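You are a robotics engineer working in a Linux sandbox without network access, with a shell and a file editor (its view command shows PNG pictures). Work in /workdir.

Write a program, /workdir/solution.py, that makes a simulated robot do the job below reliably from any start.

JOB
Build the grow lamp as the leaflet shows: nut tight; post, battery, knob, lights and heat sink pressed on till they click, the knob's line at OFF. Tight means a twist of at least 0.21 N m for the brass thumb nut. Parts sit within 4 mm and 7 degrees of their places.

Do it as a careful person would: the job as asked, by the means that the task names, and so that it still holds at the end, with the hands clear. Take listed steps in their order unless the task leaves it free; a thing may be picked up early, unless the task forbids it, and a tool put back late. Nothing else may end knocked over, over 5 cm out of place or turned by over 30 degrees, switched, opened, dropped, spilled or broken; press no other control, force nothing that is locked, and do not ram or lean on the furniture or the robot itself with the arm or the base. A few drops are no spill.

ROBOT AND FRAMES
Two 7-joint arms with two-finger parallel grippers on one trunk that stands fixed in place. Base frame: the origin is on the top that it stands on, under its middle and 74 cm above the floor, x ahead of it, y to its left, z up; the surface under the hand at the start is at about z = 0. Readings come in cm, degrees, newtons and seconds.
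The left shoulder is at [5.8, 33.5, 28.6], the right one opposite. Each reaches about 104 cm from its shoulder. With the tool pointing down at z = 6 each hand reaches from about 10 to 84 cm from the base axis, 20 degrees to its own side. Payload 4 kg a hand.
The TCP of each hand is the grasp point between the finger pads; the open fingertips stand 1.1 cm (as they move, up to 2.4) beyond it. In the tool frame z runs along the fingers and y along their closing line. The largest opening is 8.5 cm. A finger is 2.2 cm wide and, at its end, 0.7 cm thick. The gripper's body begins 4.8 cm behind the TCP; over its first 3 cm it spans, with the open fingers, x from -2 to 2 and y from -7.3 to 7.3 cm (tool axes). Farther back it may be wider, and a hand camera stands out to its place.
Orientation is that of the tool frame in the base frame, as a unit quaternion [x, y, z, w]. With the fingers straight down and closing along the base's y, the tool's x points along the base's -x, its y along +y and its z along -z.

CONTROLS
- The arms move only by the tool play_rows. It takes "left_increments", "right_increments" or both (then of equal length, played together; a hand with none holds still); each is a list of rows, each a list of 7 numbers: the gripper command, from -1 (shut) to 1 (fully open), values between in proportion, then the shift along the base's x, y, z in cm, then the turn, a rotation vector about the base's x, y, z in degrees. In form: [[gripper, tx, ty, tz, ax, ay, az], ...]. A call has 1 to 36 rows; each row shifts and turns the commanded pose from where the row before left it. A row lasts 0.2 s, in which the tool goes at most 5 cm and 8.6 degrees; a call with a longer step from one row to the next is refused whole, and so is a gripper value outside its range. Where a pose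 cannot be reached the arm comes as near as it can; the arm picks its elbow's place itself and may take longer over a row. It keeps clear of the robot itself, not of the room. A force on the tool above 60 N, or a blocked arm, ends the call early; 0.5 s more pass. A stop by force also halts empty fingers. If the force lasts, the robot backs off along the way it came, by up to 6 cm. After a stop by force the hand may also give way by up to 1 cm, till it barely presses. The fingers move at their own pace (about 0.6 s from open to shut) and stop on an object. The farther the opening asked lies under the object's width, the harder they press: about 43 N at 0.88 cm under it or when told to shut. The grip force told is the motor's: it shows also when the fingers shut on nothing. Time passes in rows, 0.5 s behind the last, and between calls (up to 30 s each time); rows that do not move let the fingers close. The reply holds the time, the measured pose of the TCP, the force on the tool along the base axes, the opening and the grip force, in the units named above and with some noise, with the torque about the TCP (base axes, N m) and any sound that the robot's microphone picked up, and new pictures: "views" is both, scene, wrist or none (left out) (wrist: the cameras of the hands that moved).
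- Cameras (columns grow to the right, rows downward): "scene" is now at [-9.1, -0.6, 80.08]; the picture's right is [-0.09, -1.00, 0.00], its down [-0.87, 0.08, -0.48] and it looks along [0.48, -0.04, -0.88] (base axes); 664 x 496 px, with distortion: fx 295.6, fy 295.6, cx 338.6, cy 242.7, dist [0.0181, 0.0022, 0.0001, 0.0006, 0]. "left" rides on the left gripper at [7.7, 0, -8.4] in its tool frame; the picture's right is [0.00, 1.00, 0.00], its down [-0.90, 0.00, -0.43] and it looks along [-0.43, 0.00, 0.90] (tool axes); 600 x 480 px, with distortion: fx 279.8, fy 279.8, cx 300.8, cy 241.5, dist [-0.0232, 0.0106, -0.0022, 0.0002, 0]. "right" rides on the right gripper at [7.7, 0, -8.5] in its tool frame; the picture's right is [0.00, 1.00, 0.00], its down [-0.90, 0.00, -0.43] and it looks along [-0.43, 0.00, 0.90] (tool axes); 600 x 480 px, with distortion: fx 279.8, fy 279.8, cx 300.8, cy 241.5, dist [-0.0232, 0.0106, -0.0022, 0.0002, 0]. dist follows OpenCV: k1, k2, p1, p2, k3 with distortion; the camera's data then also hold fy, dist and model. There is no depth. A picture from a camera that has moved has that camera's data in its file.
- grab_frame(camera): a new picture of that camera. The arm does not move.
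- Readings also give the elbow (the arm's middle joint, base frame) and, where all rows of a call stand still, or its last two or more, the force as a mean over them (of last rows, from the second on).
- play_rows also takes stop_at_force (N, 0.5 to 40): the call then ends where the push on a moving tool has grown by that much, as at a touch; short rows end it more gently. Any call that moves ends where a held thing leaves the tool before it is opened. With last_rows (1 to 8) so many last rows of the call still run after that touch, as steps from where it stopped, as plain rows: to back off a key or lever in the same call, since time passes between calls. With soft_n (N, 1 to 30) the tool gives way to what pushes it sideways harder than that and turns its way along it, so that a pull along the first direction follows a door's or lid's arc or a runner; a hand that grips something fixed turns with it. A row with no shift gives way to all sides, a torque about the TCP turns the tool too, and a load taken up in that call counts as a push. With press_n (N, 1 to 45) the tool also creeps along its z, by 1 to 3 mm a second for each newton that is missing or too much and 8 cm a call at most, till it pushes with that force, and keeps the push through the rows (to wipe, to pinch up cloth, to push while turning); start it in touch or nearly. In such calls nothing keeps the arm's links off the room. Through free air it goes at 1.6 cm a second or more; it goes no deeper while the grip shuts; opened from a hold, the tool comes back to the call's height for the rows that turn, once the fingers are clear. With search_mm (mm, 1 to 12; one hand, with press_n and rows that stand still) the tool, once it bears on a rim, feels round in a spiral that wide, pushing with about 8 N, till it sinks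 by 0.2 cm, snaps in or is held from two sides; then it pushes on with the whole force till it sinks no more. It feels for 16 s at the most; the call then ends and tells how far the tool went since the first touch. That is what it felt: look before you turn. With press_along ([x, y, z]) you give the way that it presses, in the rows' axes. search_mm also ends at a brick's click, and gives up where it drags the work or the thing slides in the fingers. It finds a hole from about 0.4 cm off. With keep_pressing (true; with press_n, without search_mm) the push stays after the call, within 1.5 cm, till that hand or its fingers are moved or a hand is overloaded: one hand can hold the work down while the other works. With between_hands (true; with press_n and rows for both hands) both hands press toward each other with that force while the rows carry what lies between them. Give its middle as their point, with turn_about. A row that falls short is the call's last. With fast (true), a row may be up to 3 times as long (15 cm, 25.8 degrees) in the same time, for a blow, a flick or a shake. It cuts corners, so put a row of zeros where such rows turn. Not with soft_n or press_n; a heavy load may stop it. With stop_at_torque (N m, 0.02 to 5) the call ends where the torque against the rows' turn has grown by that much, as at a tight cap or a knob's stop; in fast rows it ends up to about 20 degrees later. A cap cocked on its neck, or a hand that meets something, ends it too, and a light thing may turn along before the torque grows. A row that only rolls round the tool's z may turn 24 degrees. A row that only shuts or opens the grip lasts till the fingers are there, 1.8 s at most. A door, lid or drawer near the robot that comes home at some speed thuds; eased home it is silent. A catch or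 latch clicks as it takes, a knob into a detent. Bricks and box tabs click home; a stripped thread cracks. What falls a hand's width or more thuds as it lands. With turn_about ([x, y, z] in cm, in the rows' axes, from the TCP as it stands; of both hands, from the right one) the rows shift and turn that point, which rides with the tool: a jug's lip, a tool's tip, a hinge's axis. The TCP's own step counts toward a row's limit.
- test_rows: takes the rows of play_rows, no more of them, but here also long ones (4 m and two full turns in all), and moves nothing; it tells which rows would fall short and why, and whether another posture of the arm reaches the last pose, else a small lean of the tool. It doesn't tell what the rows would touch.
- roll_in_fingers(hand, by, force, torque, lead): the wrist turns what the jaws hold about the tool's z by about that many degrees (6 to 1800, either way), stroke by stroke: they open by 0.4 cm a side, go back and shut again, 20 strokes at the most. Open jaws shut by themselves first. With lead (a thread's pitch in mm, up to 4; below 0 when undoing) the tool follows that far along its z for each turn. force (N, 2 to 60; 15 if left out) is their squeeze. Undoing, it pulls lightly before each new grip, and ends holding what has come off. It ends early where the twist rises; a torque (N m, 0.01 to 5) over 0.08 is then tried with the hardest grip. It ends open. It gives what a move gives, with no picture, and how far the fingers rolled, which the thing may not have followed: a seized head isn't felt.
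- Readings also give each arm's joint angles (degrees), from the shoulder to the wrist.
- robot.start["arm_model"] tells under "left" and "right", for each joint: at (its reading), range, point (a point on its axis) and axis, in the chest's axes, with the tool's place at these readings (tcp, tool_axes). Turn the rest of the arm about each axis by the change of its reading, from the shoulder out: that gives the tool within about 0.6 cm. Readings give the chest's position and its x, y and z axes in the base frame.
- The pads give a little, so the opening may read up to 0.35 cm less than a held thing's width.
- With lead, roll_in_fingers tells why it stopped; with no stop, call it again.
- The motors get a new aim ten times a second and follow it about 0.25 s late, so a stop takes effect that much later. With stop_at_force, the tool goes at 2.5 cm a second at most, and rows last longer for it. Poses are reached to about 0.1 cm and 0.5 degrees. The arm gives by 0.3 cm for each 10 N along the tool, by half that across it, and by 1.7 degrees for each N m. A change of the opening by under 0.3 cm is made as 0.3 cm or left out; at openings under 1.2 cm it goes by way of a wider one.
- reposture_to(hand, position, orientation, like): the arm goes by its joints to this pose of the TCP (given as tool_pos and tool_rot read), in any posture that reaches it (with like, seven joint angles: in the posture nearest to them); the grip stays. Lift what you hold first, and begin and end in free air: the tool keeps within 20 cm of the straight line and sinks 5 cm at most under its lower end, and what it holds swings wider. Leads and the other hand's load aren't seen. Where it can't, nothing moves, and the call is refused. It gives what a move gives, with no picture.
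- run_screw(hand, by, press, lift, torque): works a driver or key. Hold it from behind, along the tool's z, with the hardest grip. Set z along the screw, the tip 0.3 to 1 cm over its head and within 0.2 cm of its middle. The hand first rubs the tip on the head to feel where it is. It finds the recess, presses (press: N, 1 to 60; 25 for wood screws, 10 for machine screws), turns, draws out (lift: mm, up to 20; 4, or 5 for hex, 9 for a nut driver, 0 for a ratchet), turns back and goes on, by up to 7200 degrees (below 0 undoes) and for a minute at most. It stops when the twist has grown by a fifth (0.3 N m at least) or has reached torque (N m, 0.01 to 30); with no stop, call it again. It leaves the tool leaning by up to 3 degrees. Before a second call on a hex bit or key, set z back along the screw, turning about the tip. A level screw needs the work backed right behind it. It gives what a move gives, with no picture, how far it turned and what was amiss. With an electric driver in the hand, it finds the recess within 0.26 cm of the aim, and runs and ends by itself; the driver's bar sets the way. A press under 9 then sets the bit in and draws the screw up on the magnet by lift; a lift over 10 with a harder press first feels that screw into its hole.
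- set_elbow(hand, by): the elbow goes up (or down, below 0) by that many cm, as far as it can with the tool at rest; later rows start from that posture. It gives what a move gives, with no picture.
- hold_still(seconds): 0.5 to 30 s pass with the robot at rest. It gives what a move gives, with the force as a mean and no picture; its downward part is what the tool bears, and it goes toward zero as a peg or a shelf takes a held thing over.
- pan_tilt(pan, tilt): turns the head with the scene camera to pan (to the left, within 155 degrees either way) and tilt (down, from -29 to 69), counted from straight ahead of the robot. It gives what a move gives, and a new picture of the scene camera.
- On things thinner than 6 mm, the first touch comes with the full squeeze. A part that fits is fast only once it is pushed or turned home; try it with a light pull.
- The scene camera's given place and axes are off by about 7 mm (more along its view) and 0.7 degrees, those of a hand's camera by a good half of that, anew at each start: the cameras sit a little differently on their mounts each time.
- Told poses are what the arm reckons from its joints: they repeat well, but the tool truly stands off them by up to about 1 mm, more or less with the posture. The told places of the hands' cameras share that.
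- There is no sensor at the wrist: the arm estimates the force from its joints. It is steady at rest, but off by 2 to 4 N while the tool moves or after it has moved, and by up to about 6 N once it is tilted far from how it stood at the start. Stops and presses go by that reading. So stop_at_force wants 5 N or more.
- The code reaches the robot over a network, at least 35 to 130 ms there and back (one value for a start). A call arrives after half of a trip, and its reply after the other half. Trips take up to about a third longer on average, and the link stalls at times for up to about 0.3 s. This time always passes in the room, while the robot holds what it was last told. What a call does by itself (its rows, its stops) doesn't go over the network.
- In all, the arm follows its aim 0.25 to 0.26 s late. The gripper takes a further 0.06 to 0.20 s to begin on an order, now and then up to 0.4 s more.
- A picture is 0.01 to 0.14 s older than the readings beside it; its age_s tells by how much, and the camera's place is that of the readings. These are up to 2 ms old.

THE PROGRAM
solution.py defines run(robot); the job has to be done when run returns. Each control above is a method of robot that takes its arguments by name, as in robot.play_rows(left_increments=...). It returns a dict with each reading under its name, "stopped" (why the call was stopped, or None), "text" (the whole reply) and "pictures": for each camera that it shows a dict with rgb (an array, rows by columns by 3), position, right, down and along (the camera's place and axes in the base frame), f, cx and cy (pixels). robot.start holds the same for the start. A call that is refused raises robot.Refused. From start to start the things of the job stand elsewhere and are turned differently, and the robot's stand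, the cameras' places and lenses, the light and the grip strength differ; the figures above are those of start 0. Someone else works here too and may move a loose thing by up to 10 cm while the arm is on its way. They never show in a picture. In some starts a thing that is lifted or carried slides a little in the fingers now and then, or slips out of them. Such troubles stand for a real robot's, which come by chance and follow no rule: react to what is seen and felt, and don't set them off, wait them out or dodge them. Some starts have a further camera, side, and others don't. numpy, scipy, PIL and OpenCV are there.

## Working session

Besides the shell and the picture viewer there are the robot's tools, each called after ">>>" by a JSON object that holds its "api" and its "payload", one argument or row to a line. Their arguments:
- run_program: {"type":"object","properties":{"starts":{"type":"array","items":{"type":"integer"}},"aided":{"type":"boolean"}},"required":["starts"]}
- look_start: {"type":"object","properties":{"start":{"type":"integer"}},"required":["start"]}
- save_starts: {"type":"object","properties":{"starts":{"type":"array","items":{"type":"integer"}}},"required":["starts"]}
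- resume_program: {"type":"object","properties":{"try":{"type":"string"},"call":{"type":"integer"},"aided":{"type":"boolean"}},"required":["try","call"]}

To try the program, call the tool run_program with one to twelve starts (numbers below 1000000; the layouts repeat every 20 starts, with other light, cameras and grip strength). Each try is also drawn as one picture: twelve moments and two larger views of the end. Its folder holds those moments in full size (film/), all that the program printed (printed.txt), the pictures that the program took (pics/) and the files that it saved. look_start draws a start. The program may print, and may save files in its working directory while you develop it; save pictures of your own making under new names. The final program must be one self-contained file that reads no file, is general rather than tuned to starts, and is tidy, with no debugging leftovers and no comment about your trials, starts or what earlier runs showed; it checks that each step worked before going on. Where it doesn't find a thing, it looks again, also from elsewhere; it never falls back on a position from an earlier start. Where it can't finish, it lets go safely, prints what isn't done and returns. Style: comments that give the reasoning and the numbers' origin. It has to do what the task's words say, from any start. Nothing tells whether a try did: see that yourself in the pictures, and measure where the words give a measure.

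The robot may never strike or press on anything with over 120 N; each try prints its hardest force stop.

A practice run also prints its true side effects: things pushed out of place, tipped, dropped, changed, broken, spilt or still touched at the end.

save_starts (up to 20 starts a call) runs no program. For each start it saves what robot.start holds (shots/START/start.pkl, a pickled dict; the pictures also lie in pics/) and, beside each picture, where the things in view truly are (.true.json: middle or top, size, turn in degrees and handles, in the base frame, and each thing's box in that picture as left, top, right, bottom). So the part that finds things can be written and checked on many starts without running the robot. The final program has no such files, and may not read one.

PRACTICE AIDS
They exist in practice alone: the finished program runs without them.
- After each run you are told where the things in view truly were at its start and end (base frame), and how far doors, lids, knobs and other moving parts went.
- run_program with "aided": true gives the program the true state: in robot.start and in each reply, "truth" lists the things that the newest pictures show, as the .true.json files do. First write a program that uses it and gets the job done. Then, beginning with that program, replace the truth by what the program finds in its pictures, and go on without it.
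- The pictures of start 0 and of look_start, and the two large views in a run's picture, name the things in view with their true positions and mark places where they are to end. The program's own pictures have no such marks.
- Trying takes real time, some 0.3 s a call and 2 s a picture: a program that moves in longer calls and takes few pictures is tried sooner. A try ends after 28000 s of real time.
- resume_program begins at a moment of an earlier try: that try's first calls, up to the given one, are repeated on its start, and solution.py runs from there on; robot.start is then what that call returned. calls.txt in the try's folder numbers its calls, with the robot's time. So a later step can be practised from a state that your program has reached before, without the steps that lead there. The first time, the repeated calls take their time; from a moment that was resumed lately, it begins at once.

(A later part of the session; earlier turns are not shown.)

View /workdir/view/a.png

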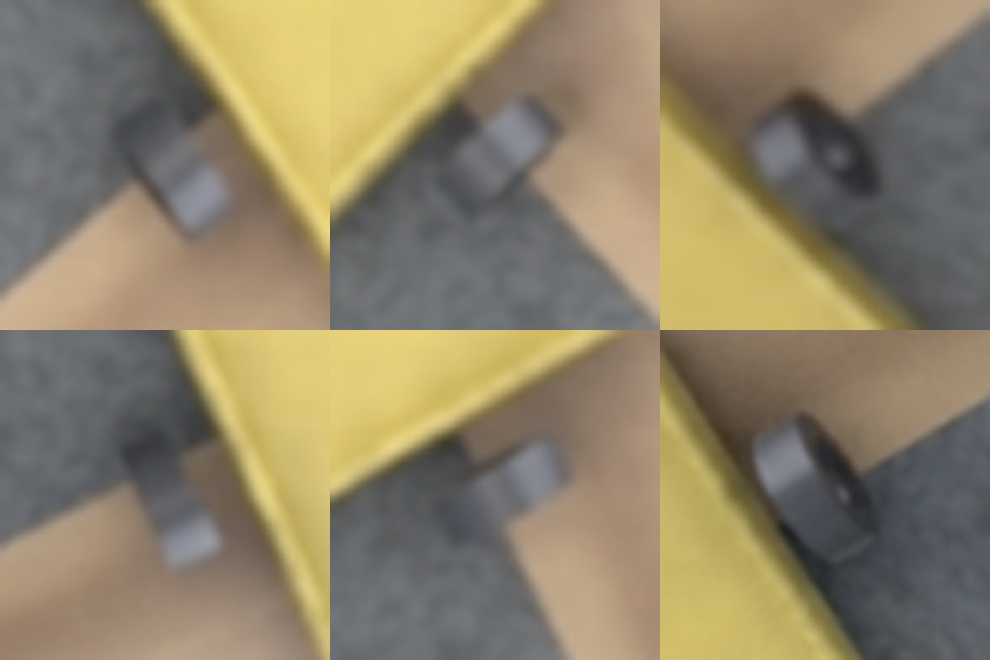

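```bash
cd /workdir; wc -l src/*.py
```

```text
   228 src/10_geometry.py
    45 src/20_shapes.py
   234 src/25_kit.py
   326 src/30_vision.py
   267 src/35_search.py
   208 src/50_arm.py
   139 src/60_scene.py
   211 src/70_plan.py
   660 src/80_job.py
  2318 total
```

```bash
cd /workdir; cat src/50_arm.py src/70_plan.py
```

```text
# ---------------------------------------------------------------- the arms

UPPER_ARM, FOREARM, HAND = 42.1, 31.45, 30.95       # link lengths in arm_model
NEAREST, FARTHEST = 25.5, 72.0      # wrist from shoulder, a little inside the elbow's range
ARMS_APART = 12.5       # between the arms' axes; the robot stops them at about 11
ARM_GIRTH = 8.0         # the links' radius, and 3 cm to spare
OPEN = 8.5
GIVE = 0.05                         # cm by which a pressing arm's order leads it, per newton


class Setback(Exception):
    """A step went wrong in a way that another look and try may mend."""


class Lost(Setback):
    """A dead end: a thing is not to be found, lies where no finger reaches, or can't be put down."""


def yaw_and_lean(R):
    """A tool orientation as a yaw followed by a lean (a level rotation vector)."""
    lean = unit(np.cross(R[:, 2], Z)) * angle_between(-R[:, 2], Z)
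    return heading((turn(-lean) @ R @ DOWN)[:, 0]), lean


def apart(A, B, cm, degrees):
    d = offset(A, B)
    return bool(np.linalg.norm(d[:3]) > cm or np.linalg.norm(d[3:]) > degrees)


class Arm:
    """One arm with its hand and camera."""

    def __init__(self, robot, side):
        self.robot, self.side, self.reply = robot, side, robot.start
        self.sign = 1 if side == 'right' else -1        # the arms are mirror images
        self.shoulder = np.array([6.0, -33.0 * self.sign, robot.start['chest position'][2]])
        self.told_mount = inverse(self.pose) @ told_camera(robot.start['pictures'][side])
        self.mounts_read = 0
        self.correction = np.eye(4)     # the true camera in the frame of the told one
        self.gains = np.ones(3, np.float32)     # for its red, green and blue
        self.order = self.pose          # the commanded pose, to which the rows add
        self.opening = OPEN
        self.held, self.held_width = None, 0.0      # the body in the fingers
        self.clicks = 0
        self.trail = []                 # the way by which it came to its last stop
        self.rest = frame([38, -57 * self.sign, 27], aim(-150 * self.sign))     # beyond the trays
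        self.neighbour = self.bones(self.rest) * [1, -1, 1]     # the other arm, at its rest
        self.corner = np.array([np.inf, -np.inf])       # of window and wall, once it is known

    @property
    def pose(self):
        R = Rotation.from_quat(self.reply[self.side + '_tool_rot']).as_matrix()
        return frame(self.reply[self.side + '_tool_pos'], R)

    @property
    def width(self):
        return self.reply[self.side + '_width']

    @property
    def upward_force(self):
        return self.reply[self.side + '_contact_force'][2]

    @property
    def joints(self):
        return np.array(self.reply[self.side + '_joint angles'])

    @property
    def mount(self):
        return self.told_mount @ self.correction

    def polar(self, T):
        """Bearing, level distance and height of the wrist, from the shoulder."""
        d = T[:3, 3] - HAND * T[:3, 2] - self.shoulder
        return heading(d), math.hypot(d[0], d[1]), d[2]

    def twist(self, T):
        """About where the last joint stands at a pose; it ends at 175 either way."""
        return wrap(180 + self.sign * (yaw_and_lean(T[:3, :3])[0] - self.polar(T)[0]))

    def posture(self, T):
        """The joint angles of a pose with the elbow straight up."""
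        bearing, out, up = self.polar(T)
        span = np.clip(math.hypot(out, up), 12, UPPER_ARM + FOREARM - 0.01)
        bend = math.acos((span ** 2 - UPPER_ARM ** 2 - FOREARM ** 2) / (2 * UPPER_ARM * FOREARM))
        dip = math.atan2(out, up) - math.asin(FOREARM * math.sin(bend) / span)
        M = (turn(bearing * Z) @ turn(math.degrees(dip + bend) * Y)).T @ T[:3, :3]
        roll = heading(M[:, 2])
        M = turn(-roll * Z) @ M
        return np.array([self.sign * bearing, math.degrees(dip), 0, math.degrees(bend), -self.sign * roll,
                         heading(M[[2, 0], 2]), wrap(180 - self.sign * heading(M[1, [1, 0]]))])

    def bones(self, T):
        """Points along the arm's axis at a pose, from the shoulder to the gripper's body."""
        bearing, dip = self.posture(T)[:2] * [self.sign, 1]
        elbow = self.shoulder + turn(bearing * Z) @ turn(dip * Y) @ (UPPER_ARM * Z)
        joints = np.array([self.shoulder, elbow, apply(T, -HAND * Z), apply(T, -10 * Z)])
        return np.linspace(joints[:-1], joints[1:], 8).reshape(-1, 3)

    def leeway(self, T):
        """How far a pose is inside the arm's reach, and clear of the other arm and the room.
        The tool must not lean out past the forearm's line either: there the wrist turns
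        over, after which the arm can hold the tool upright only with its elbow hanging."""
        span, bones = math.hypot(*self.polar(T)[1:]), self.bones(T)
        return min(span - NEAREST, FARTHEST - span, cdist(bones, self.neighbour).min() - ARMS_APART,
                   ((self.corner - bones[:, :2]) * [1, -1]).min() - ARM_GIRTH, (110 - abs(self.posture(T)[4])) / 10)

    def strain(self, T):
        """What a pose costs: nothing in the middle of the joints' ranges, more near
        their ends or with the upper arm plumb, infinite out of reach."""
        _, out, up = self.polar(T)
        if not NEAREST <= math.hypot(out, up) <= FARTHEST or out < 12:
            return np.inf
        q, leeway = self.posture(T), self.leeway(T)
        twist = max(abs(self.twist(T)), abs(q[6]))
        if twist > 150 or abs(q[5]) > 108 or leeway < 0:
            return np.inf
        return (max(0, twist - 120) / 60 + max(0, 8 - q[1]) / 10 + max(0, 3.5 - leeway) / 5
                + max(0, 20 - abs(q[5])) / 20)

    def swing(self, A, B, bulge, straighten):
        """Poses from A to B along which the wrist circles the shoulder and the last joint
        keeps off its ends.  Midway the path bulges forward, and the tool may straighten up."""
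        ends = []
        for T in (A, B):
            bearing, out, up = self.polar(T)
            yaw = bearing + self.sign * (self.twist(T) - 180)
            ends.append(np.r_[bearing, out, up, yaw, yaw_and_lean(T[:3, :3])[1]])
        change = np.abs(ends[1] - ends[0])
        steps = max((np.linalg.norm(B[:3, 3] - A[:3, 3]) + 2 * abs(bulge)) / 2.5,
                    (change[3] + np.linalg.norm(change[4:])) / 8, 18 * straighten)
        poses = []
        for share in np.linspace(0, 1, int(steps) + 2):
            bearing, out, up, yaw, *lean = ends[0] + share * (ends[1] - ends[0])
            midway = math.sqrt(4 * share * (1 - share))
            wrist = self.shoulder + turn(bearing * Z) @ [out, 0, up] + bulge * midway * X
            poses.append(frame(wrist + HAND * turn(lean) @ -Z, turn(np.multiply(lean, 1 - straighten * midway ** 2)) @ aim(yaw)))
        return poses

    def row(self, step=np.zeros(6)):
        return [self.opening / 4.25 - 1, *map(float, step)]

    def take(self, reply):
        self.reply = reply
        self.clicks += any(line.startswith('heard') and 'snap' in line
                           for line in reply['text'].splitlines())
        return reply

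    def play(self, rows, **options):
        return self.take(self.robot.play_rows(**{self.side + '_increments': rows}, **options))

    def move(self, path, step=4.5, **options):
        """Follows the poses.  Gives False if it was stopped or fell short."""
        rows, ends = [], []
        for A, B in zip([self.order] + path, path):
            d = offset(A, B)
            n = int(max(np.linalg.norm(d[:3]) / step, np.linalg.norm(d[3:]) / 8.4)) + 1
            rows += [self.row(d / n)] * n
            ends += [nudged(A, d * (i + 1) / n) for i in range(n)]
        for i in range(0, len(rows), 36):
            stopped = self.play(rows[i:i + 36], **options)['stopped']
            goal = ends[i:i + 36][-1]
            if stopped or apart(goal, self.pose, 1.0, 4):
                self.order = self.pose
                self.trail = ends[:np.argmin([np.linalg.norm(offset(T, self.pose)) for T in ends])]
                return False
            # The arm ends some 0.3 mm off its order, anew each time; an offset that
            # lasts means that the order was misjudged, as it is after a press.
            self.order = nudged(goal, offset(goal, self.pose) * (1 if apart(goal, self.pose, 0.17, 1) else 0.25))
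        return True

    def fingers(self, opening):
        self.opening = min(opening, OPEN)
        self.play([self.row()])

    def press(self, force, rows=7, **options):
        """Pushes straight down with that force, and stays pushing."""
        stopped = self.play([self.row()] * rows, press_n=float(force), press_along=[0, 0, -1], **options)['stopped']
        felt = 0 if stopped else np.clip(self.upward_force, 0, force)
        self.order = shifted(self.pose, -GIVE * felt * Z)

    def yield_to_sides(self):
        """Takes off the sideways load that a search may leave."""
        if np.hypot(*self.reply[self.side + '_contact_force'][:2]) > 6:
            self.press(10, soft_n=4)

    def shove(self, by):
        """Orders the pressing tool that much deeper."""
        self.order = shifted(self.order, -by * Z)
        if self.play([self.row(np.r_[-by * Z, 0, 0, 0])])['stopped']:
            self.order = self.pose

    def repose(self):
        """Puts the elbow back up, with the tool ending where it is."""
        self.take(self.robot.reposture_to(
            hand=self.side, position=self.order[:3, 3].tolist(), like=self.posture(self.order).tolist(),
            orientation=Rotation.from_matrix(self.order[:3, :3]).as_quat().tolist()))

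    def look(self):
        """A picture at rest.  The camera's place on the hand is averaged over all of
        them, as each reading of the tool is off by some 0.3 mm."""
        self.play([self.row()], views='wrist')
        view = View(self, self.reply)
        self.mounts_read += 1
        reading = inverse(self.pose) @ view.told
        self.told_mount = nudged(self.told_mount, offset(self.told_mount, reading) / self.mounts_read)
        return view


# ---------------------------------------------------------------- planning

OVERHEAD = 24.0         # shut fingertips clear the finished lamp (18 high) by over 3 cm
STANDOFF = 4.0          # the hand waits this far back from a part to look at it
SHIFT = 4.0             # a part moved this far from its neighbour has room for a finger
STEEPEST = 62           # at a greater slant the hand's body meets the table
LEANS = (0, 10, -10, 20, -20, 30, -30, 45, -45, 60, -60, 75, -75, 90, -90, 105, -105, 120, -120, 135, -135,
         150, -150, 165, -165, 180)


@dataclass(eq=False)
class Plan:
    arm: Arm
    step: Step
    hold: Hold
    grasp: np.ndarray       # the tool in the part's frame
    opening: float
    goal: np.ndarray        # the pose in which the part is to be let go
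    cost: float


def hand_at(T, width):
    return Body(gripper(round(min(width, OPEN), 1), True), T)


def backed(T, by):
    return shifted(T, -by * T[:3, 2])


def slant(T):
    return angle_between(T[:3, 2], -Z)


def pose_cost(arm, T, widths, obstacles):
    """What it costs to bring the hand to a pose along its z and to work the fingers there."""
    if slant(T) > STEEPEST:
        return np.inf
    cost = max(arm.strain(T), arm.strain(backed(T, STANDOFF)), arm.strain(shifted(T, 5 * Z)))
    cost += slant(T) / 20 + max(slant(T) - 48, 0) / 10
    for width in widths:
        if cost < np.inf:
            cost += crowding(hand_at(T, width), obstacles) / len(widths)
    if cost < np.inf and way_clear(hand_at(T, max(widths)), obstacles, -T[:3, 2], 0) > 0:
        return np.inf
    return cost


def grasp_pose(hold, yaw, lean, depth, side):
    """The tool in the part's frame, with the fingertips depth past the band's middle
    and side beside it."""
    R = aim(yaw, lean)
    return frame(hold.middle + (depth - fingertip(hold.width)) * R[:, 2] + side * R[:, 0], R)


def bites(hold, lean):
    """The depths and side shifts at which the pads may take a band, each with a cost for
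    the share of it that isn't well inside them.  A leaning finger has a low corner, which
    the shift brings over a flat part."""
    half, (slope, _, rise) = (hold.high - hold.low) / 2, aim(0, lean)[2]
    band = np.linspace(-half, half, 9)
    for depth in np.arange(half * abs(rise) + 0.6 * abs(slope), -0.25, -max(0.15, half / 5)):
        for side in (0, 0.3, -0.3, 0.6, -0.6) if 0.4 < abs(slope) < 0.9 else (0,):
            inside = np.minimum(1.1 - np.abs(band * slope - side), depth - band * rise)
            if inside.max() > 0.3:          # with less, the fingertips ride over it
                yield depth, side, 2.6 * np.clip(1 - inside / 0.3, 0, 1).mean() + abs(side) / 2


def plan_move(arms, step, part, goals, obstacles, failed=(), leans=LEANS):
    """The best way to take a part and bring it to one of the goals, or None if no arm can
    do it in one grip.  Grips like the failed ones (an arm and a tool's pose each) count as worse."""
    styles, spins = [], step.spins
    starts = [part.pose @ spin for spin in spins]
    for hold, lean in itertools.product(step.holds, leans):
        for yaw in hold.yaws:
            turned = frame(R=aim(yaw, lean))
            ends = [min(poses, key=lambda T: slant(T @ turned)) for poses in (starts, goals)]
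            here, there = (slant(T @ turned) for T in ends)
            for depth, side, cost in bites(hold, lean) if max(here, there) < STEEPEST else ():
                grasp = grasp_pose(hold, yaw, lean, depth, side)
                if all(lowest(hand_at(T @ grasp, hold.width)) > lowest(Body(part.shape, T)) + 0.06 for T in ends):
                    styles.append((hold.cost + cost + (here + there) / 20, hold.cost + cost, there, hold, grasp))
    best = Plan(None, step, None, None, 0, None, np.inf)
    for least, cost, there, hold, grasp in sorted(styles, key=lambda style: style[0]):
        if least + 0.7 > best.cost:         # the floor's nearness alone costs about that
            break
        if crowding(hand_at(grasp, hold.width + 0.7), [Body(part.shape, np.eye(4))]) == np.inf:
            continue
        for arm in arms:
            taking, spin, room = np.inf, None, None
            for turned, (gap, tight) in itertools.product(spins, ((1.8, 0), (0.9, 0.5))):
                T = part.pose @ turned @ grasp
                total = cost + tight + sum(1.5 for other, P in failed if other is arm and not apart(P, T, 3, 40))
                if total + slant(T) / 20 < min(taking, best.cost - there / 20):
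                    total += pose_cost(arm, T, (hold.width, hold.width + gap), obstacles)
                    if total < taking:
                        taking, spin, room = total, turned, gap
            for goal in goals:
                if taking + slant(goal @ grasp) / 20 + 0.2 < best.cost:
                    total = taking + pose_cost(arm, goal @ grasp, (hold.width, hold.width + 1.2), obstacles)
                    if total < best.cost:
                        best = Plan(arm, step, hold, spin @ grasp, hold.width + room, goal @ inverse(spin), total)
    return best if best.arm else None


def open_to_grip(arms, step, pose, obstacles):
    """Whether a part standing on its edge can be taken from its top side, at half a slant."""
    for hold in step.holds:
        T = min((pose @ grasp_pose(hold, hold.yaws[0], lean, -0.2, 0) for lean in (45, -45)), key=slant)
        if any(pose_cost(arm, P, (hold.width + 1.2,), obstacles) < 4.2
               for arm in arms for P in (T, T @ frame(R=turn(180 * Z)))):
            return True
    return False


def plan_poke(arms, point, obstacles, way=0 * X, beside=()):
    """An arm, and a pose that sets the lowest edge of its shut fingertips on the point, with
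    room to go the way from there.  What they come down beside is no obstacle after that."""
    best = (np.inf, None, None)
    stages = [(0, obstacles + list(beside))] + [(0.5, obstacles), (1, obstacles)] * bool(way.any())
    for lean in LEANS[:9]:
        for (rank, arm), yaw in itertools.product(enumerate(arms), range(0, 360, 20)):
            R = aim(yaw, lean)
            T = frame(point - fingertip(0) * R[:, 2] - np.sign(R[2, 0].round(3)) * -0.9 * R[:, 0], R)
            cost = rank + abs(arm.twist(T) - arm.twist(arm.order)) / 300
            for share, about in stages:
                cost += pose_cost(arm, shifted(T, share * way), (0,), about) / len(stages) if cost < best[0] else np.inf
            best = min(best, (cost, arm, T), key=lambda option: option[0])
        if best[0] < 2 + abs(lean) / 20:
            break
    return best[1:]


def plan_shift(arms, part, obstacles, tried):
    """How shut fingertips may best bring a part into the open, by a way unlike those that were tried:
    an arm, its pose, the way, and whether they push.  They do where there is room behind the
    part; else they draw it by its top, on which they may slip."""
    middle, floor = middle_of(part), lowest(part)
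    top = middle + part.shape.way_out(part.shape.middle[None], part.pose[2, :3]) * Z
    about = np.vstack([apply(other.pose, other.shape.skin) for other in obstacles if nearby(part, other, 8)])
    about = about[(about[:, 2] > floor + 0.3) & (np.linalg.norm(about - top, axis=1) < part.shape.radius + 8)]

    def gaps(way):
        return np.array([part.shape.gaps(apply(inverse(part.pose), about - share * way)).min(0)
                         for share in (0.25, 0.5, 0.75, 1)])

    def repeats(way):
        return sum(angle_between(way, other) < 40 for other in tried)

    def hindrance(way):
        return (1 + np.exp(-gaps(way)).sum()) * 3 ** repeats(way) + abs(top[0] + way[0] - MIDDLE[0]) / 5

    ways = sorted((turn(yaw * Z) @ (SHIFT * X) for yaw in range(0, 360, 20)), key=hindrance)
    for way in ways:
        if gaps(way).min(initial=0) > -0.2 and repeats(way) < 2:
            behind = ((middle - apply(part.pose, part.shape.corners)) @ unit(way)).max() + 1.3
            point = np.r_[middle[:2], floor + 0.3] - behind * unit(way)
            arm, T = plan_poke(arms, point, obstacles, 1.1 * way, [part])
            if arm:
                return arm, T, 1.1 * way, True
    for way in ways:
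        arm, T = plan_poke(arms, top + 0.1 * way, obstacles, way)
        if arm:
            return arm, T, way, False
    raise Lost('no finger reaches it')


def movers(arm, T):
    """The hand at a pose, and what it holds."""
    return [hand_at(T, max(arm.width, arm.opening))] + ([Body(arm.held.shape, T @ arm.held.pose)] if arm.held else [])


def in_the_open(arm, T, obstacles):
    """The first pose back from T at which the lamp's head isn't in the way up."""
    roofs = [body for body in obstacles if lowest(body) > 10]
    poses = (backed(T, by) for by in range(0, 24, 2))
    return next((P for P in poses if not any(way_clear(mover, roofs, Z, 0) for mover in movers(arm, P))), T)


def plan_route(arm, T, obstacles, walls):
    """Poses to T: straight up, over the obstacles and round the walls, and straight
    down.  A part is carried low, and round tall things rather than over them."""
    best, start, end = (np.inf, None), in_the_open(arm, arm.order, obstacles), in_the_open(arm, T, obstacles)
    for bulge, straighten in ((0, 0), (6, 0), (-6, 0), (12, 0), (-12, 0), (0, 1)):
        poses = arm.swing(start, end, bulge, straighten)
        lifts = [max(way_clear(mover, obstacles, Z, 1.3 if arm.held else 2.0) for mover in movers(arm, P)) for P in poses]
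        # The arm follows a quarter of a second late and cuts corners: so it rises two
        # poses early, sinks as many late, and waits a row at either end.
        heights = np.array([P[2, 3] for P in poses])
        tops = np.where(np.array(lifts) > 0, heights + lifts, 0)
        lifts = np.maximum(maximum_filter(tops, 5, mode='nearest') - heights, 0)
        poses = [shifted(P, lift * Z) for P, lift in zip(poses, lifts)]
        beyond = sum(arm.leeway(P) < -1 or crowding(movers(arm, P)[0], walls) == np.inf for P in poses)
        cost = lifts.mean() + abs(bulge) / 6 + 3 * straighten + 10 * beyond
        best = min(best, (cost, poses[:1] + poses + poses[-1:]), key=lambda option: option[0])
        if not beyond and (lifts.max() < 4 or not arm.held):
            break
    return [start] * 2 * apart(start, arm.order, 1, 1) + best[1] + [end] * 2 * apart(end, T, 1, 1) + [T]


def plan_view(arm, target, twist, height=OVERHEAD):
    """A pose at that height from which the camera has the target in the clear half
    of its picture, with the last joint near twist; and its cost."""
    options = []
    for lean in (0, 10, 20, 30, -10, -20):
        R = aim(heading(target - arm.shoulder) + arm.sign * (twist - 180), lean)
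        ray, eye = R @ arm.mount[:3, :3] @ (0, -0.2, 1), R @ arm.mount[:3, 3]
        T = frame(target + ray * (height + eye[2] - target[2]) / ray[2] - eye, R)
        options.append((arm.strain(T) + abs(lean) / 40, T))
    return min(options, key=lambda option: option[0])
```

```bash
cd /workdir; sed -n 1,340p src/80_job.py
```

```text
# ---------------------------------------------------------------- the job

SURE = 0.42         # true fits score 0.5 to 0.9, chance fits mostly under 0.35,
CLEAR = 0.65        # and fits of the right thing in a wrong pose up to 0.6
# How far a thing may be from where it was last seen (three shifts, three turns):
STANDING = [0.3, 0.3, 0.03, 0.15, 0.15, 2]          # squarely on its support,
LEANING = [0.3, 0.3, 0.3, 3, 3, 3]                  # on or against something else,
HELD = [0.08, 0.06, 0.02, 0.15, 0.3, 1]             # fast in the fingers (tool axes)
TRAY_OF = {name: 'grey tray' if name in ('head', 'heat sink') or 'light' in name else 'yellow tray' for name in KINDS}


class Builder:
    """Works with one arm at a time while the other waits at the table's side."""

    def __init__(self, robot):
        self.robot, self.scene = robot, Scene()
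        self.arms = [Arm(robot, 'right'), Arm(robot, 'left')]
        self.parked = set()
        self.grips, self.failed = [], []        # tried in this try at a step, and in earlier ones
        self.shifts = []                        # the ways that the part has been pushed or drawn
        self.clicks_before, self.pokes, self.detours, self.fell = 0, 0, 0, False        # of the step in hand

    # ---- moving

    def obstacles(self, *but):
        return [TABLE, TRUNK] + self.scene.others(*but)

    def park(self, arm):
        if arm not in self.parked:
            self.route(arm, arm.rest)
            self.parked.add(arm)

    def travel(self, arm, T):
        for other in self.arms:
            if other is not arm:
                self.park(other)
        self.parked.discard(arm)
        self.route(arm, T)

    def route(self, arm, T):
        if slant(T) > STEEPEST + 10 or arm.leeway(T) < -5:
            raise Setback('the arm cannot hold it that way')
        for attempt in range(3):
            if attempt or abs(arm.joints[2]) > 50 and arm.order[2, 3] > OVERHEAD - 1:
                # The elbow has wandered, and a joint may be at its end: mend that high up.
                arm.move([shifted(arm.order, max(OVERHEAD + 3 - arm.order[2, 3], 0) * Z)])
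                self.feel(arm)
                arm.repose()
            walls = [TRUNK] + [hand_at(other.order, OPEN) for other in self.arms if other is not arm]
            if arm.move(plan_route(arm, T, self.scene.others() + [TABLE], walls), 3.0 if arm.held else 4.5):
                return self.feel(arm)
            met = arm.reply['stopped']
            arm.move(arm.trail[:-4:-1])
            self.feel(arm)
            if met:
                break
        raise Setback('the arm did not get there')

    def feel(self, arm):
        """Checks that what the hand holds is still between its fingers."""
        if arm.held and arm.width < arm.held_width - 0.5:
            raise Setback('it slipped out of the fingers')

    # ---- seeing

    def note_blockers(self, views):
        """Tells the views which known things may hide others."""
        for view in views:
            view.blockers = self.scene.others() + ([view.arm.held] if view.arm.held else [])

    def look_at(self, arm, target, twists, heights=()):
        """A view of the target for each twist: from the first of the heights at which the hand
        is well above everything, or else from overhead."""
        views = []
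        for twist in twists:
            low = [(cost, T) for cost, T in (plan_view(arm, target, twist, height) for height in heights)
                   if cost < 2 and not any(way_clear(hand_at(T, width), self.obstacles(), Z, 2) for width in (0, OPEN))]
            cost, T = low[0] if low else plan_view(arm, target, twist)
            if cost < np.inf:
                self.travel(arm, T)
                views.append(arm.look())
        return views

    def sweep(self, arm, turned=0):
        """Views of the middle of the table from all round, then of the arm's own side."""
        views = self.look_at(arm, MIDDLE, np.array([-125, -45, 45, 125]) + turned)
        for x, y, twist in ((31, 24, 50), (28, 33, 0), (31, 45, -40)):
            views += self.look_at(arm, np.array([x, -y * arm.sign, 0.0]), [twist + turned])
        return views

    def guesses(self, name, views, centre, reach, rests=None, fallen=False):
        """Where the views suggest that a thing is, within reach of the centre, best first."""
        self.note_blockers(views)
        return search(KINDS[name], views, self.scene.ground(name, centre, reach), rests, fallen)

    def accept(self, name, guesses):
        """Notes the best of the guesses, if it is good enough."""
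        best = max(guesses, key=score_of, default=None)
        if best and best.score > SURE:
            self.scene.put(name, best)
            self.scene.put(name, self.scene.rested(name))
            return True
        return False

    def find(self, name, views, *where):
        return self.accept(name, self.guesses(name, views, *where))

    def survey(self):
        """Calibrates both cameras, and finds everything on the table."""
        missing = set(KINDS)
        for turned in (0, 20, -20):
            views = [view for arm in self.arms for view in self.sweep(arm, turned)]
            if 'foot' not in missing or self.find_foot(views):
                missing = self.take_stock(views, missing - {'foot'})
            if not missing:
                break
        for name in ('foot', 'post'):       # the hands must not go low among unseen tall things
            if name in missing:
                raise Lost(f'the {name} is nowhere to be seen')
        for arm in self.arms[::-1]:
            self.calibrate_near(arm, [view for view in views if view.arm is arm])

    def find_foot(self, views):
        """Finds the foot, and by it the cameras' true places."""
        sweeps = {arm: [view for view in views if view.arm is arm] for arm in self.arms}
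        for arm in self.arms:
            balance(arm, sweeps[arm])
        found = search(KINDS['foot'], [view for sweep in sweeps.values() for view in sweep[:4]],
                       self.scene.ground('foot', MIDDLE, 26))
        if found and all(calibrate(arm, found[0], sweeps[arm]) > 0.5 for arm in self.arms):
            self.scene.put('foot', appraise(found[0], views, [0.5, 0.5, 0.02, 0.02, 0.02, 2]))
        return 'foot' in self.scene.things

    def take_stock(self, views, sought):
        """Searches the views for those things.  Gives the ones that are missing still."""
        missing = {name for name, centre in (('yellow tray', (32, 27)), ('grey tray', (32, -33)), ('leaflet', (52, -4)))
                   if name in sought and not self.find(name, views, centre, 20)}
        if 'leaflet' in missing:        # it is taken to stand as near as the trays leave room for
            self.scene.put('leaflet', Body(KINDS['leaflet'].shape, frame((46, -4, 0), turn(-90 * Z))))
        for knower in (self.scene, *self.arms):
            knower.corner = self.scene.things['leaflet'].pose[:2, 3] + CORNER
        # Large parts first, so that no piece of one is taken for a small part, and the
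        # knob before the white light, from which only its line tells it.
        for name in sorted(STEP_OF, key=lambda name: -round(KINDS[name].shape.radius)):
            tray, places = self.scene.things.get(TRAY_OF[name]), []
            if tray and name in STANDS:
                places.append((apply(tray.pose, (*STANDS[name], 0)), 1.5, [UPRIGHT]))
            if tray:
                places.append((middle_of(tray), 24))
            if name in sought and not any(self.find(name, views, *place) for place in places + [(MIDDLE, 65)]):
                missing.add(name)
        return missing

    def close_views(self, arm):
        """Two views of the foot from opposite sides, and from as near as the work will be."""
        views = []
        for twists in ((-90, -60, -120, -30), (90, 120, 60, 30))[::1 if arm.twist(arm.order) < 0 else -1]:
            poses = (plan_view(arm, self.scene.things['foot'].pose[:3, 3], twist, height)[1]
                     for height in (9, 13) for twist in twists)
            T = next((T for T in poses if pose_cost(arm, T, (OPEN,), self.obstacles()) < 2), None)
            if T is not None:
                self.travel(arm, T)
                views.append(arm.look())
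        return views

    def calibrate_near(self, arm, views):
        """From one height a shift of the camera looks much like a turn of it: close views of
        the foot tell them apart, if it still stands where the sweep's views show it."""
        for _ in range(3):
            near = self.close_views(arm)
            if not near:
                return
            if self.follow('foot', near):
                foot = self.scene.things['foot']
                before = appraise(on_table(foot), views, STANDING)
                if before.score > SURE and not apart(before.pose, foot.pose, 0.7, 3):
                    calibrate(arm, before, views + near)
                    return
            else:
                self.locate('foot', arm)
            views = self.sweep(arm)

    def look_round(self, centre, arm=None, heights=()):
        """Three views of a place from above."""
        arm = arm or min(self.arms, key=lambda arm: plan_view(arm, centre, 0)[0] + 0.5 * (arm in self.parked))
        return self.look_at(arm, centre, (-90, 0, 90) if arm.twist(arm.order) < 0 else (90, 0, -90), heights)

    def track_down(self, name, views, centre, reach):
        """Finds a thing that may have fallen.  From overhead a small part is only some 25 pixels
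        wide, so its likeliest places are looked at again from half as far."""
        guesses, places, near = self.guesses(name, views, centre, reach, fallen=name in STEP_OF), [], []
        if KINDS[name].shape.radius > 3.5:
            return self.accept(name, guesses)
        for guess in guesses:
            place = middle_of(guess)
            if guess.score > 0.3 and len(places) < 3 and all(np.linalg.norm(place - other) > 3 for other in places):
                places.append(place)
                self.scene.put(name, guess)
                near += self.guesses(name, self.look_round(place, heights=(9, 13, 18)), place, 3, fallen=True)[:1]
                if near and near[-1].score > CLEAR:
                    break
        return self.accept(name, near)

    def locate(self, name, arm=None):
        """Finds a thing that isn't where it was: near by first, then all over the table."""
        last = self.scene.things.get(name)
        if last:
            centre = middle_of(last)
            if name in STEP_OF and self.scene.seated(name, 2) and self.follow(name, self.look_round(centre, arm)):
                return
            if self.track_down(name, self.look_round(centre * [1, 1, 0], arm), centre, 22):
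                return
        for turned in (10, -20):
            views = [view for arm in ([arm] if arm else self.arms) for view in self.sweep(arm, turned)]
            if self.track_down(name, views, MIDDLE, 65):
                return
        raise Lost(f'the {name} is nowhere to be seen')

    def follow(self, name, views):
        """Fits a thing anew from where it was.  Gives whether it is there still."""
        self.note_blockers(views)
        last, fixed = self.scene.rested(name), name == 'foot' or name in self.scene.built
        body = refit(last, views, (STANDING,) if fixed else (STANDING, LEANING))
        # Which way up a part lies can be told only if most of it is in sight.
        plain = any(view.shows(apply(body.pose, body.shape.corners), body) for view in views)
        if plain and name == 'nut':
            body = max(body, appraise(rolled(last, 180), views, STANDING), key=score_of)
        if plain and self.fell and not fixed and body.score < CLEAR:
            other = tumbled(KINDS[name], body, views)
            body = other if other.score > max(CLEAR, 1.15 * body.score + 0.04) else body
        if body.score > SURE:
            self.scene.put(name, body)
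        return body.score > SURE

    def follow_held(self, arm, views):
        """Measures how the part lies in the fingers.  One camera tells its depth and tilt
        less well than the table did on which it stood, so these stand unless it has slid:
        that is downward.  Only a long part also swings, and the saucer rocks on its rim."""
        self.feel(arm)
        self.note_blockers(views)
        held, down = arm.held, -views[-1].tool[2, :3] * [1, 0, 1]
        long = held.shape.radius > 5
        tilts = (5, 5) if held.shape is KINDS['saucer'].shape else (0.3, 3 if long else 0.5)
        slid = [0.1 + 0.3 * abs(down[0]), 0.06, 0.1 + 0.3 * abs(down[2]), *tilts, 2]
        best = refit(held, views, (HELD, slid))
        if best.score < max(SURE, 0.7 * held.score):
            pivot = frame(Z * (fingertip(arm.width) - 0.5))
            for drop, tilt in itertools.product((0, 0.5, 1.0, 1.5), (0, -7, 7, -15, 15, -25, 25) if long else (0,)):
                T = shifted(pivot @ frame(R=turn(tilt * Y)) @ inverse(pivot) @ held.pose, drop * down)
                other = appraise(Body(held.shape, T, True), views, slid)
                if other.score > 1.15 * best.score + 0.04:
                    best = other
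        if best.score > 0.3:
            arm.held = best

    # ---- taking and leaving

    def resting_poses(self, name, part, rests):
        """Poses in which a part may be left, for each free place, nearest first: one in easy
        reach, with room for the hand."""
        shape, obstacles, room = part.shape, self.obstacles(name), Shape().prism(O, 5.5, 0.15, 30, edges='')
        turns = [turn(yaw * Z) @ turn(rest) for rest in rests for yaw in range(0, 360, 20)]
        given = []
        for p in sorted(self.scene.ground(name, MIDDLE, 42)(3.0), key=lambda p: np.linalg.norm(p - middle_of(part))):
            if (16 < p[0] < 46 and p[2] < DECK and all(np.linalg.norm(p - other) > 8 for other in given)
                    and any(arm.leeway(frame(p + 3 * Z, DOWN)) > 4 for arm in self.arms)
                    and crowding(Body(room, frame(p)), obstacles) < np.inf):
                poses = [laid(shape, R, p) for R in turns]
                poses = [T for T in poses if not way_clear(Body(shape, shifted(T, 1.2 * Z)), obstacles, Z, 1.0)]
                if poses:
                    given.append(p)
                    yield poses

    def choose(self, step):
        """A plan to seat the part, or to leave it somewhere from where that is easier, or None
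        if no grip reaches it; and whether it is the first of these."""
        part, obstacles = self.scene.things[step.part], self.obstacles(step.part)
        upright, overturned = part.pose[2, 2] > 0.7, part.pose[2, 2] < -0.5
        goals = [shifted(self.scene.seat(step), step.proud * Z) @ spin for spin in step.spins]
        plan = None
        if upright or step.part != 'knob':          # a lying knob doesn't show its line
            leans = (0,) if step.part == 'nut' else LEANS       # the wrist must spin the nut about its axis
            plan = plan_move(self.arms, step, part, goals, obstacles, self.failed, leans)
        # A part goes in best from an upright grip, but the post would hardly stand on the table.
        if plan and (upright and (plan.cost < 6.5 or self.detours) or step.part == 'post' or self.detours > 3):
            return plan, True
        # One grip turns a part by a quarter.  So one that is overturned, or lies with its top
        # side hemmed in, is first laid on its edge with that side open to the next grip.
        stand, awkward = ATILT if step.part in SQUAT and not upright else (UPRIGHT,), []
        for rests in [stand] if upright else [ON_EDGE, (UPSIDE_DOWN,)] if overturned else [stand, ON_EDGE]:
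            for goals in itertools.islice(self.resting_poses(step.part, part, rests), 10 if rests is ON_EDGE else 4):
                if rests is ON_EDGE:
                    goals = [goal for goal in goals if open_to_grip(self.arms, step, goal, obstacles)]
                detour = goals and plan_move(self.arms, step.unmarked, part, goals, obstacles, self.failed)
                if detour and (not plan or detour.cost < plan.cost + 2 if upright else detour.cost < 8.5 or self.detours):
                    return detour, False
                awkward += [detour] * bool(detour)
        return (plan, True) if plan else (min(awkward, key=lambda detour: detour.cost, default=None), False)

    def grip(self, plan):
        """Shuts the fingers on the part.  Gives False if it lies too differently for the plan."""
        arm, name, things = plan.arm, plan.step.part, self.scene.things
        planned = things[name].pose
        arm.opening = min(plan.opening, OPEN)
        self.grips.append((arm, planned @ plan.grasp))
        self.travel(arm, backed(planned @ plan.grasp, STANDOFF))
        views = [arm.look()]
        if not self.follow(name, views):
            self.locate(name)
            raise Setback('it is not in sight where it was')
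        seen = things[name].pose
        if not plan.step.period:        # a round part may be taken at any heading
            seen = frame(seen[:3, 3], turn_onto(planned[:3, 2], seen[:3, 2]) @ planned[:3, :3])
        T = seen @ plan.grasp
        if apart(planned @ plan.grasp, T, 0.7, 12) or arm.leeway(T) < -0.5:
            return False
        if not arm.move([backed(T, STANDOFF), T], 1.0, stop_at_force=10):
            arm.move([backed(arm.order, 0.2)])
        views.append(arm.look())
        there = self.follow(name, views[1:]) and self.follow(name, views)
        held = inverse(views[1].tool) @ things[name].pose
        aim_error = apply(held, plan.hold.middle) - apply(inverse(plan.grasp), plan.hold.middle)
        if not there or np.abs(aim_error).max() > 0.45 or angle_between(held[:3, 2], plan.grasp[2, :3]) > 20:
            arm.move([backed(arm.order, STANDOFF)], 2.0)
            self.locate(name)
            raise Setback('it is not between the fingers')
        if np.abs(aim_error[:2]).max() > 0.08:
            aim_error[2] = 0
            arm.move([shifted(arm.order, arm.order[:3, :3] @ aim_error)])
            held = shifted(held, -aim_error)
        arm.fingers(0)
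        if not -0.4 < arm.width - plan.hold.width < 0.25:
            self.let_go(arm, plan.opening)
            self.locate(name)
            raise Setback('the fingers missed it')
        held = shifted(held, -apply(held, plan.hold.middle)[1] * Y)
        arm.held, arm.held_width = squared(Body(things.pop(name).shape, held, True), Y), arm.width
        return True
```

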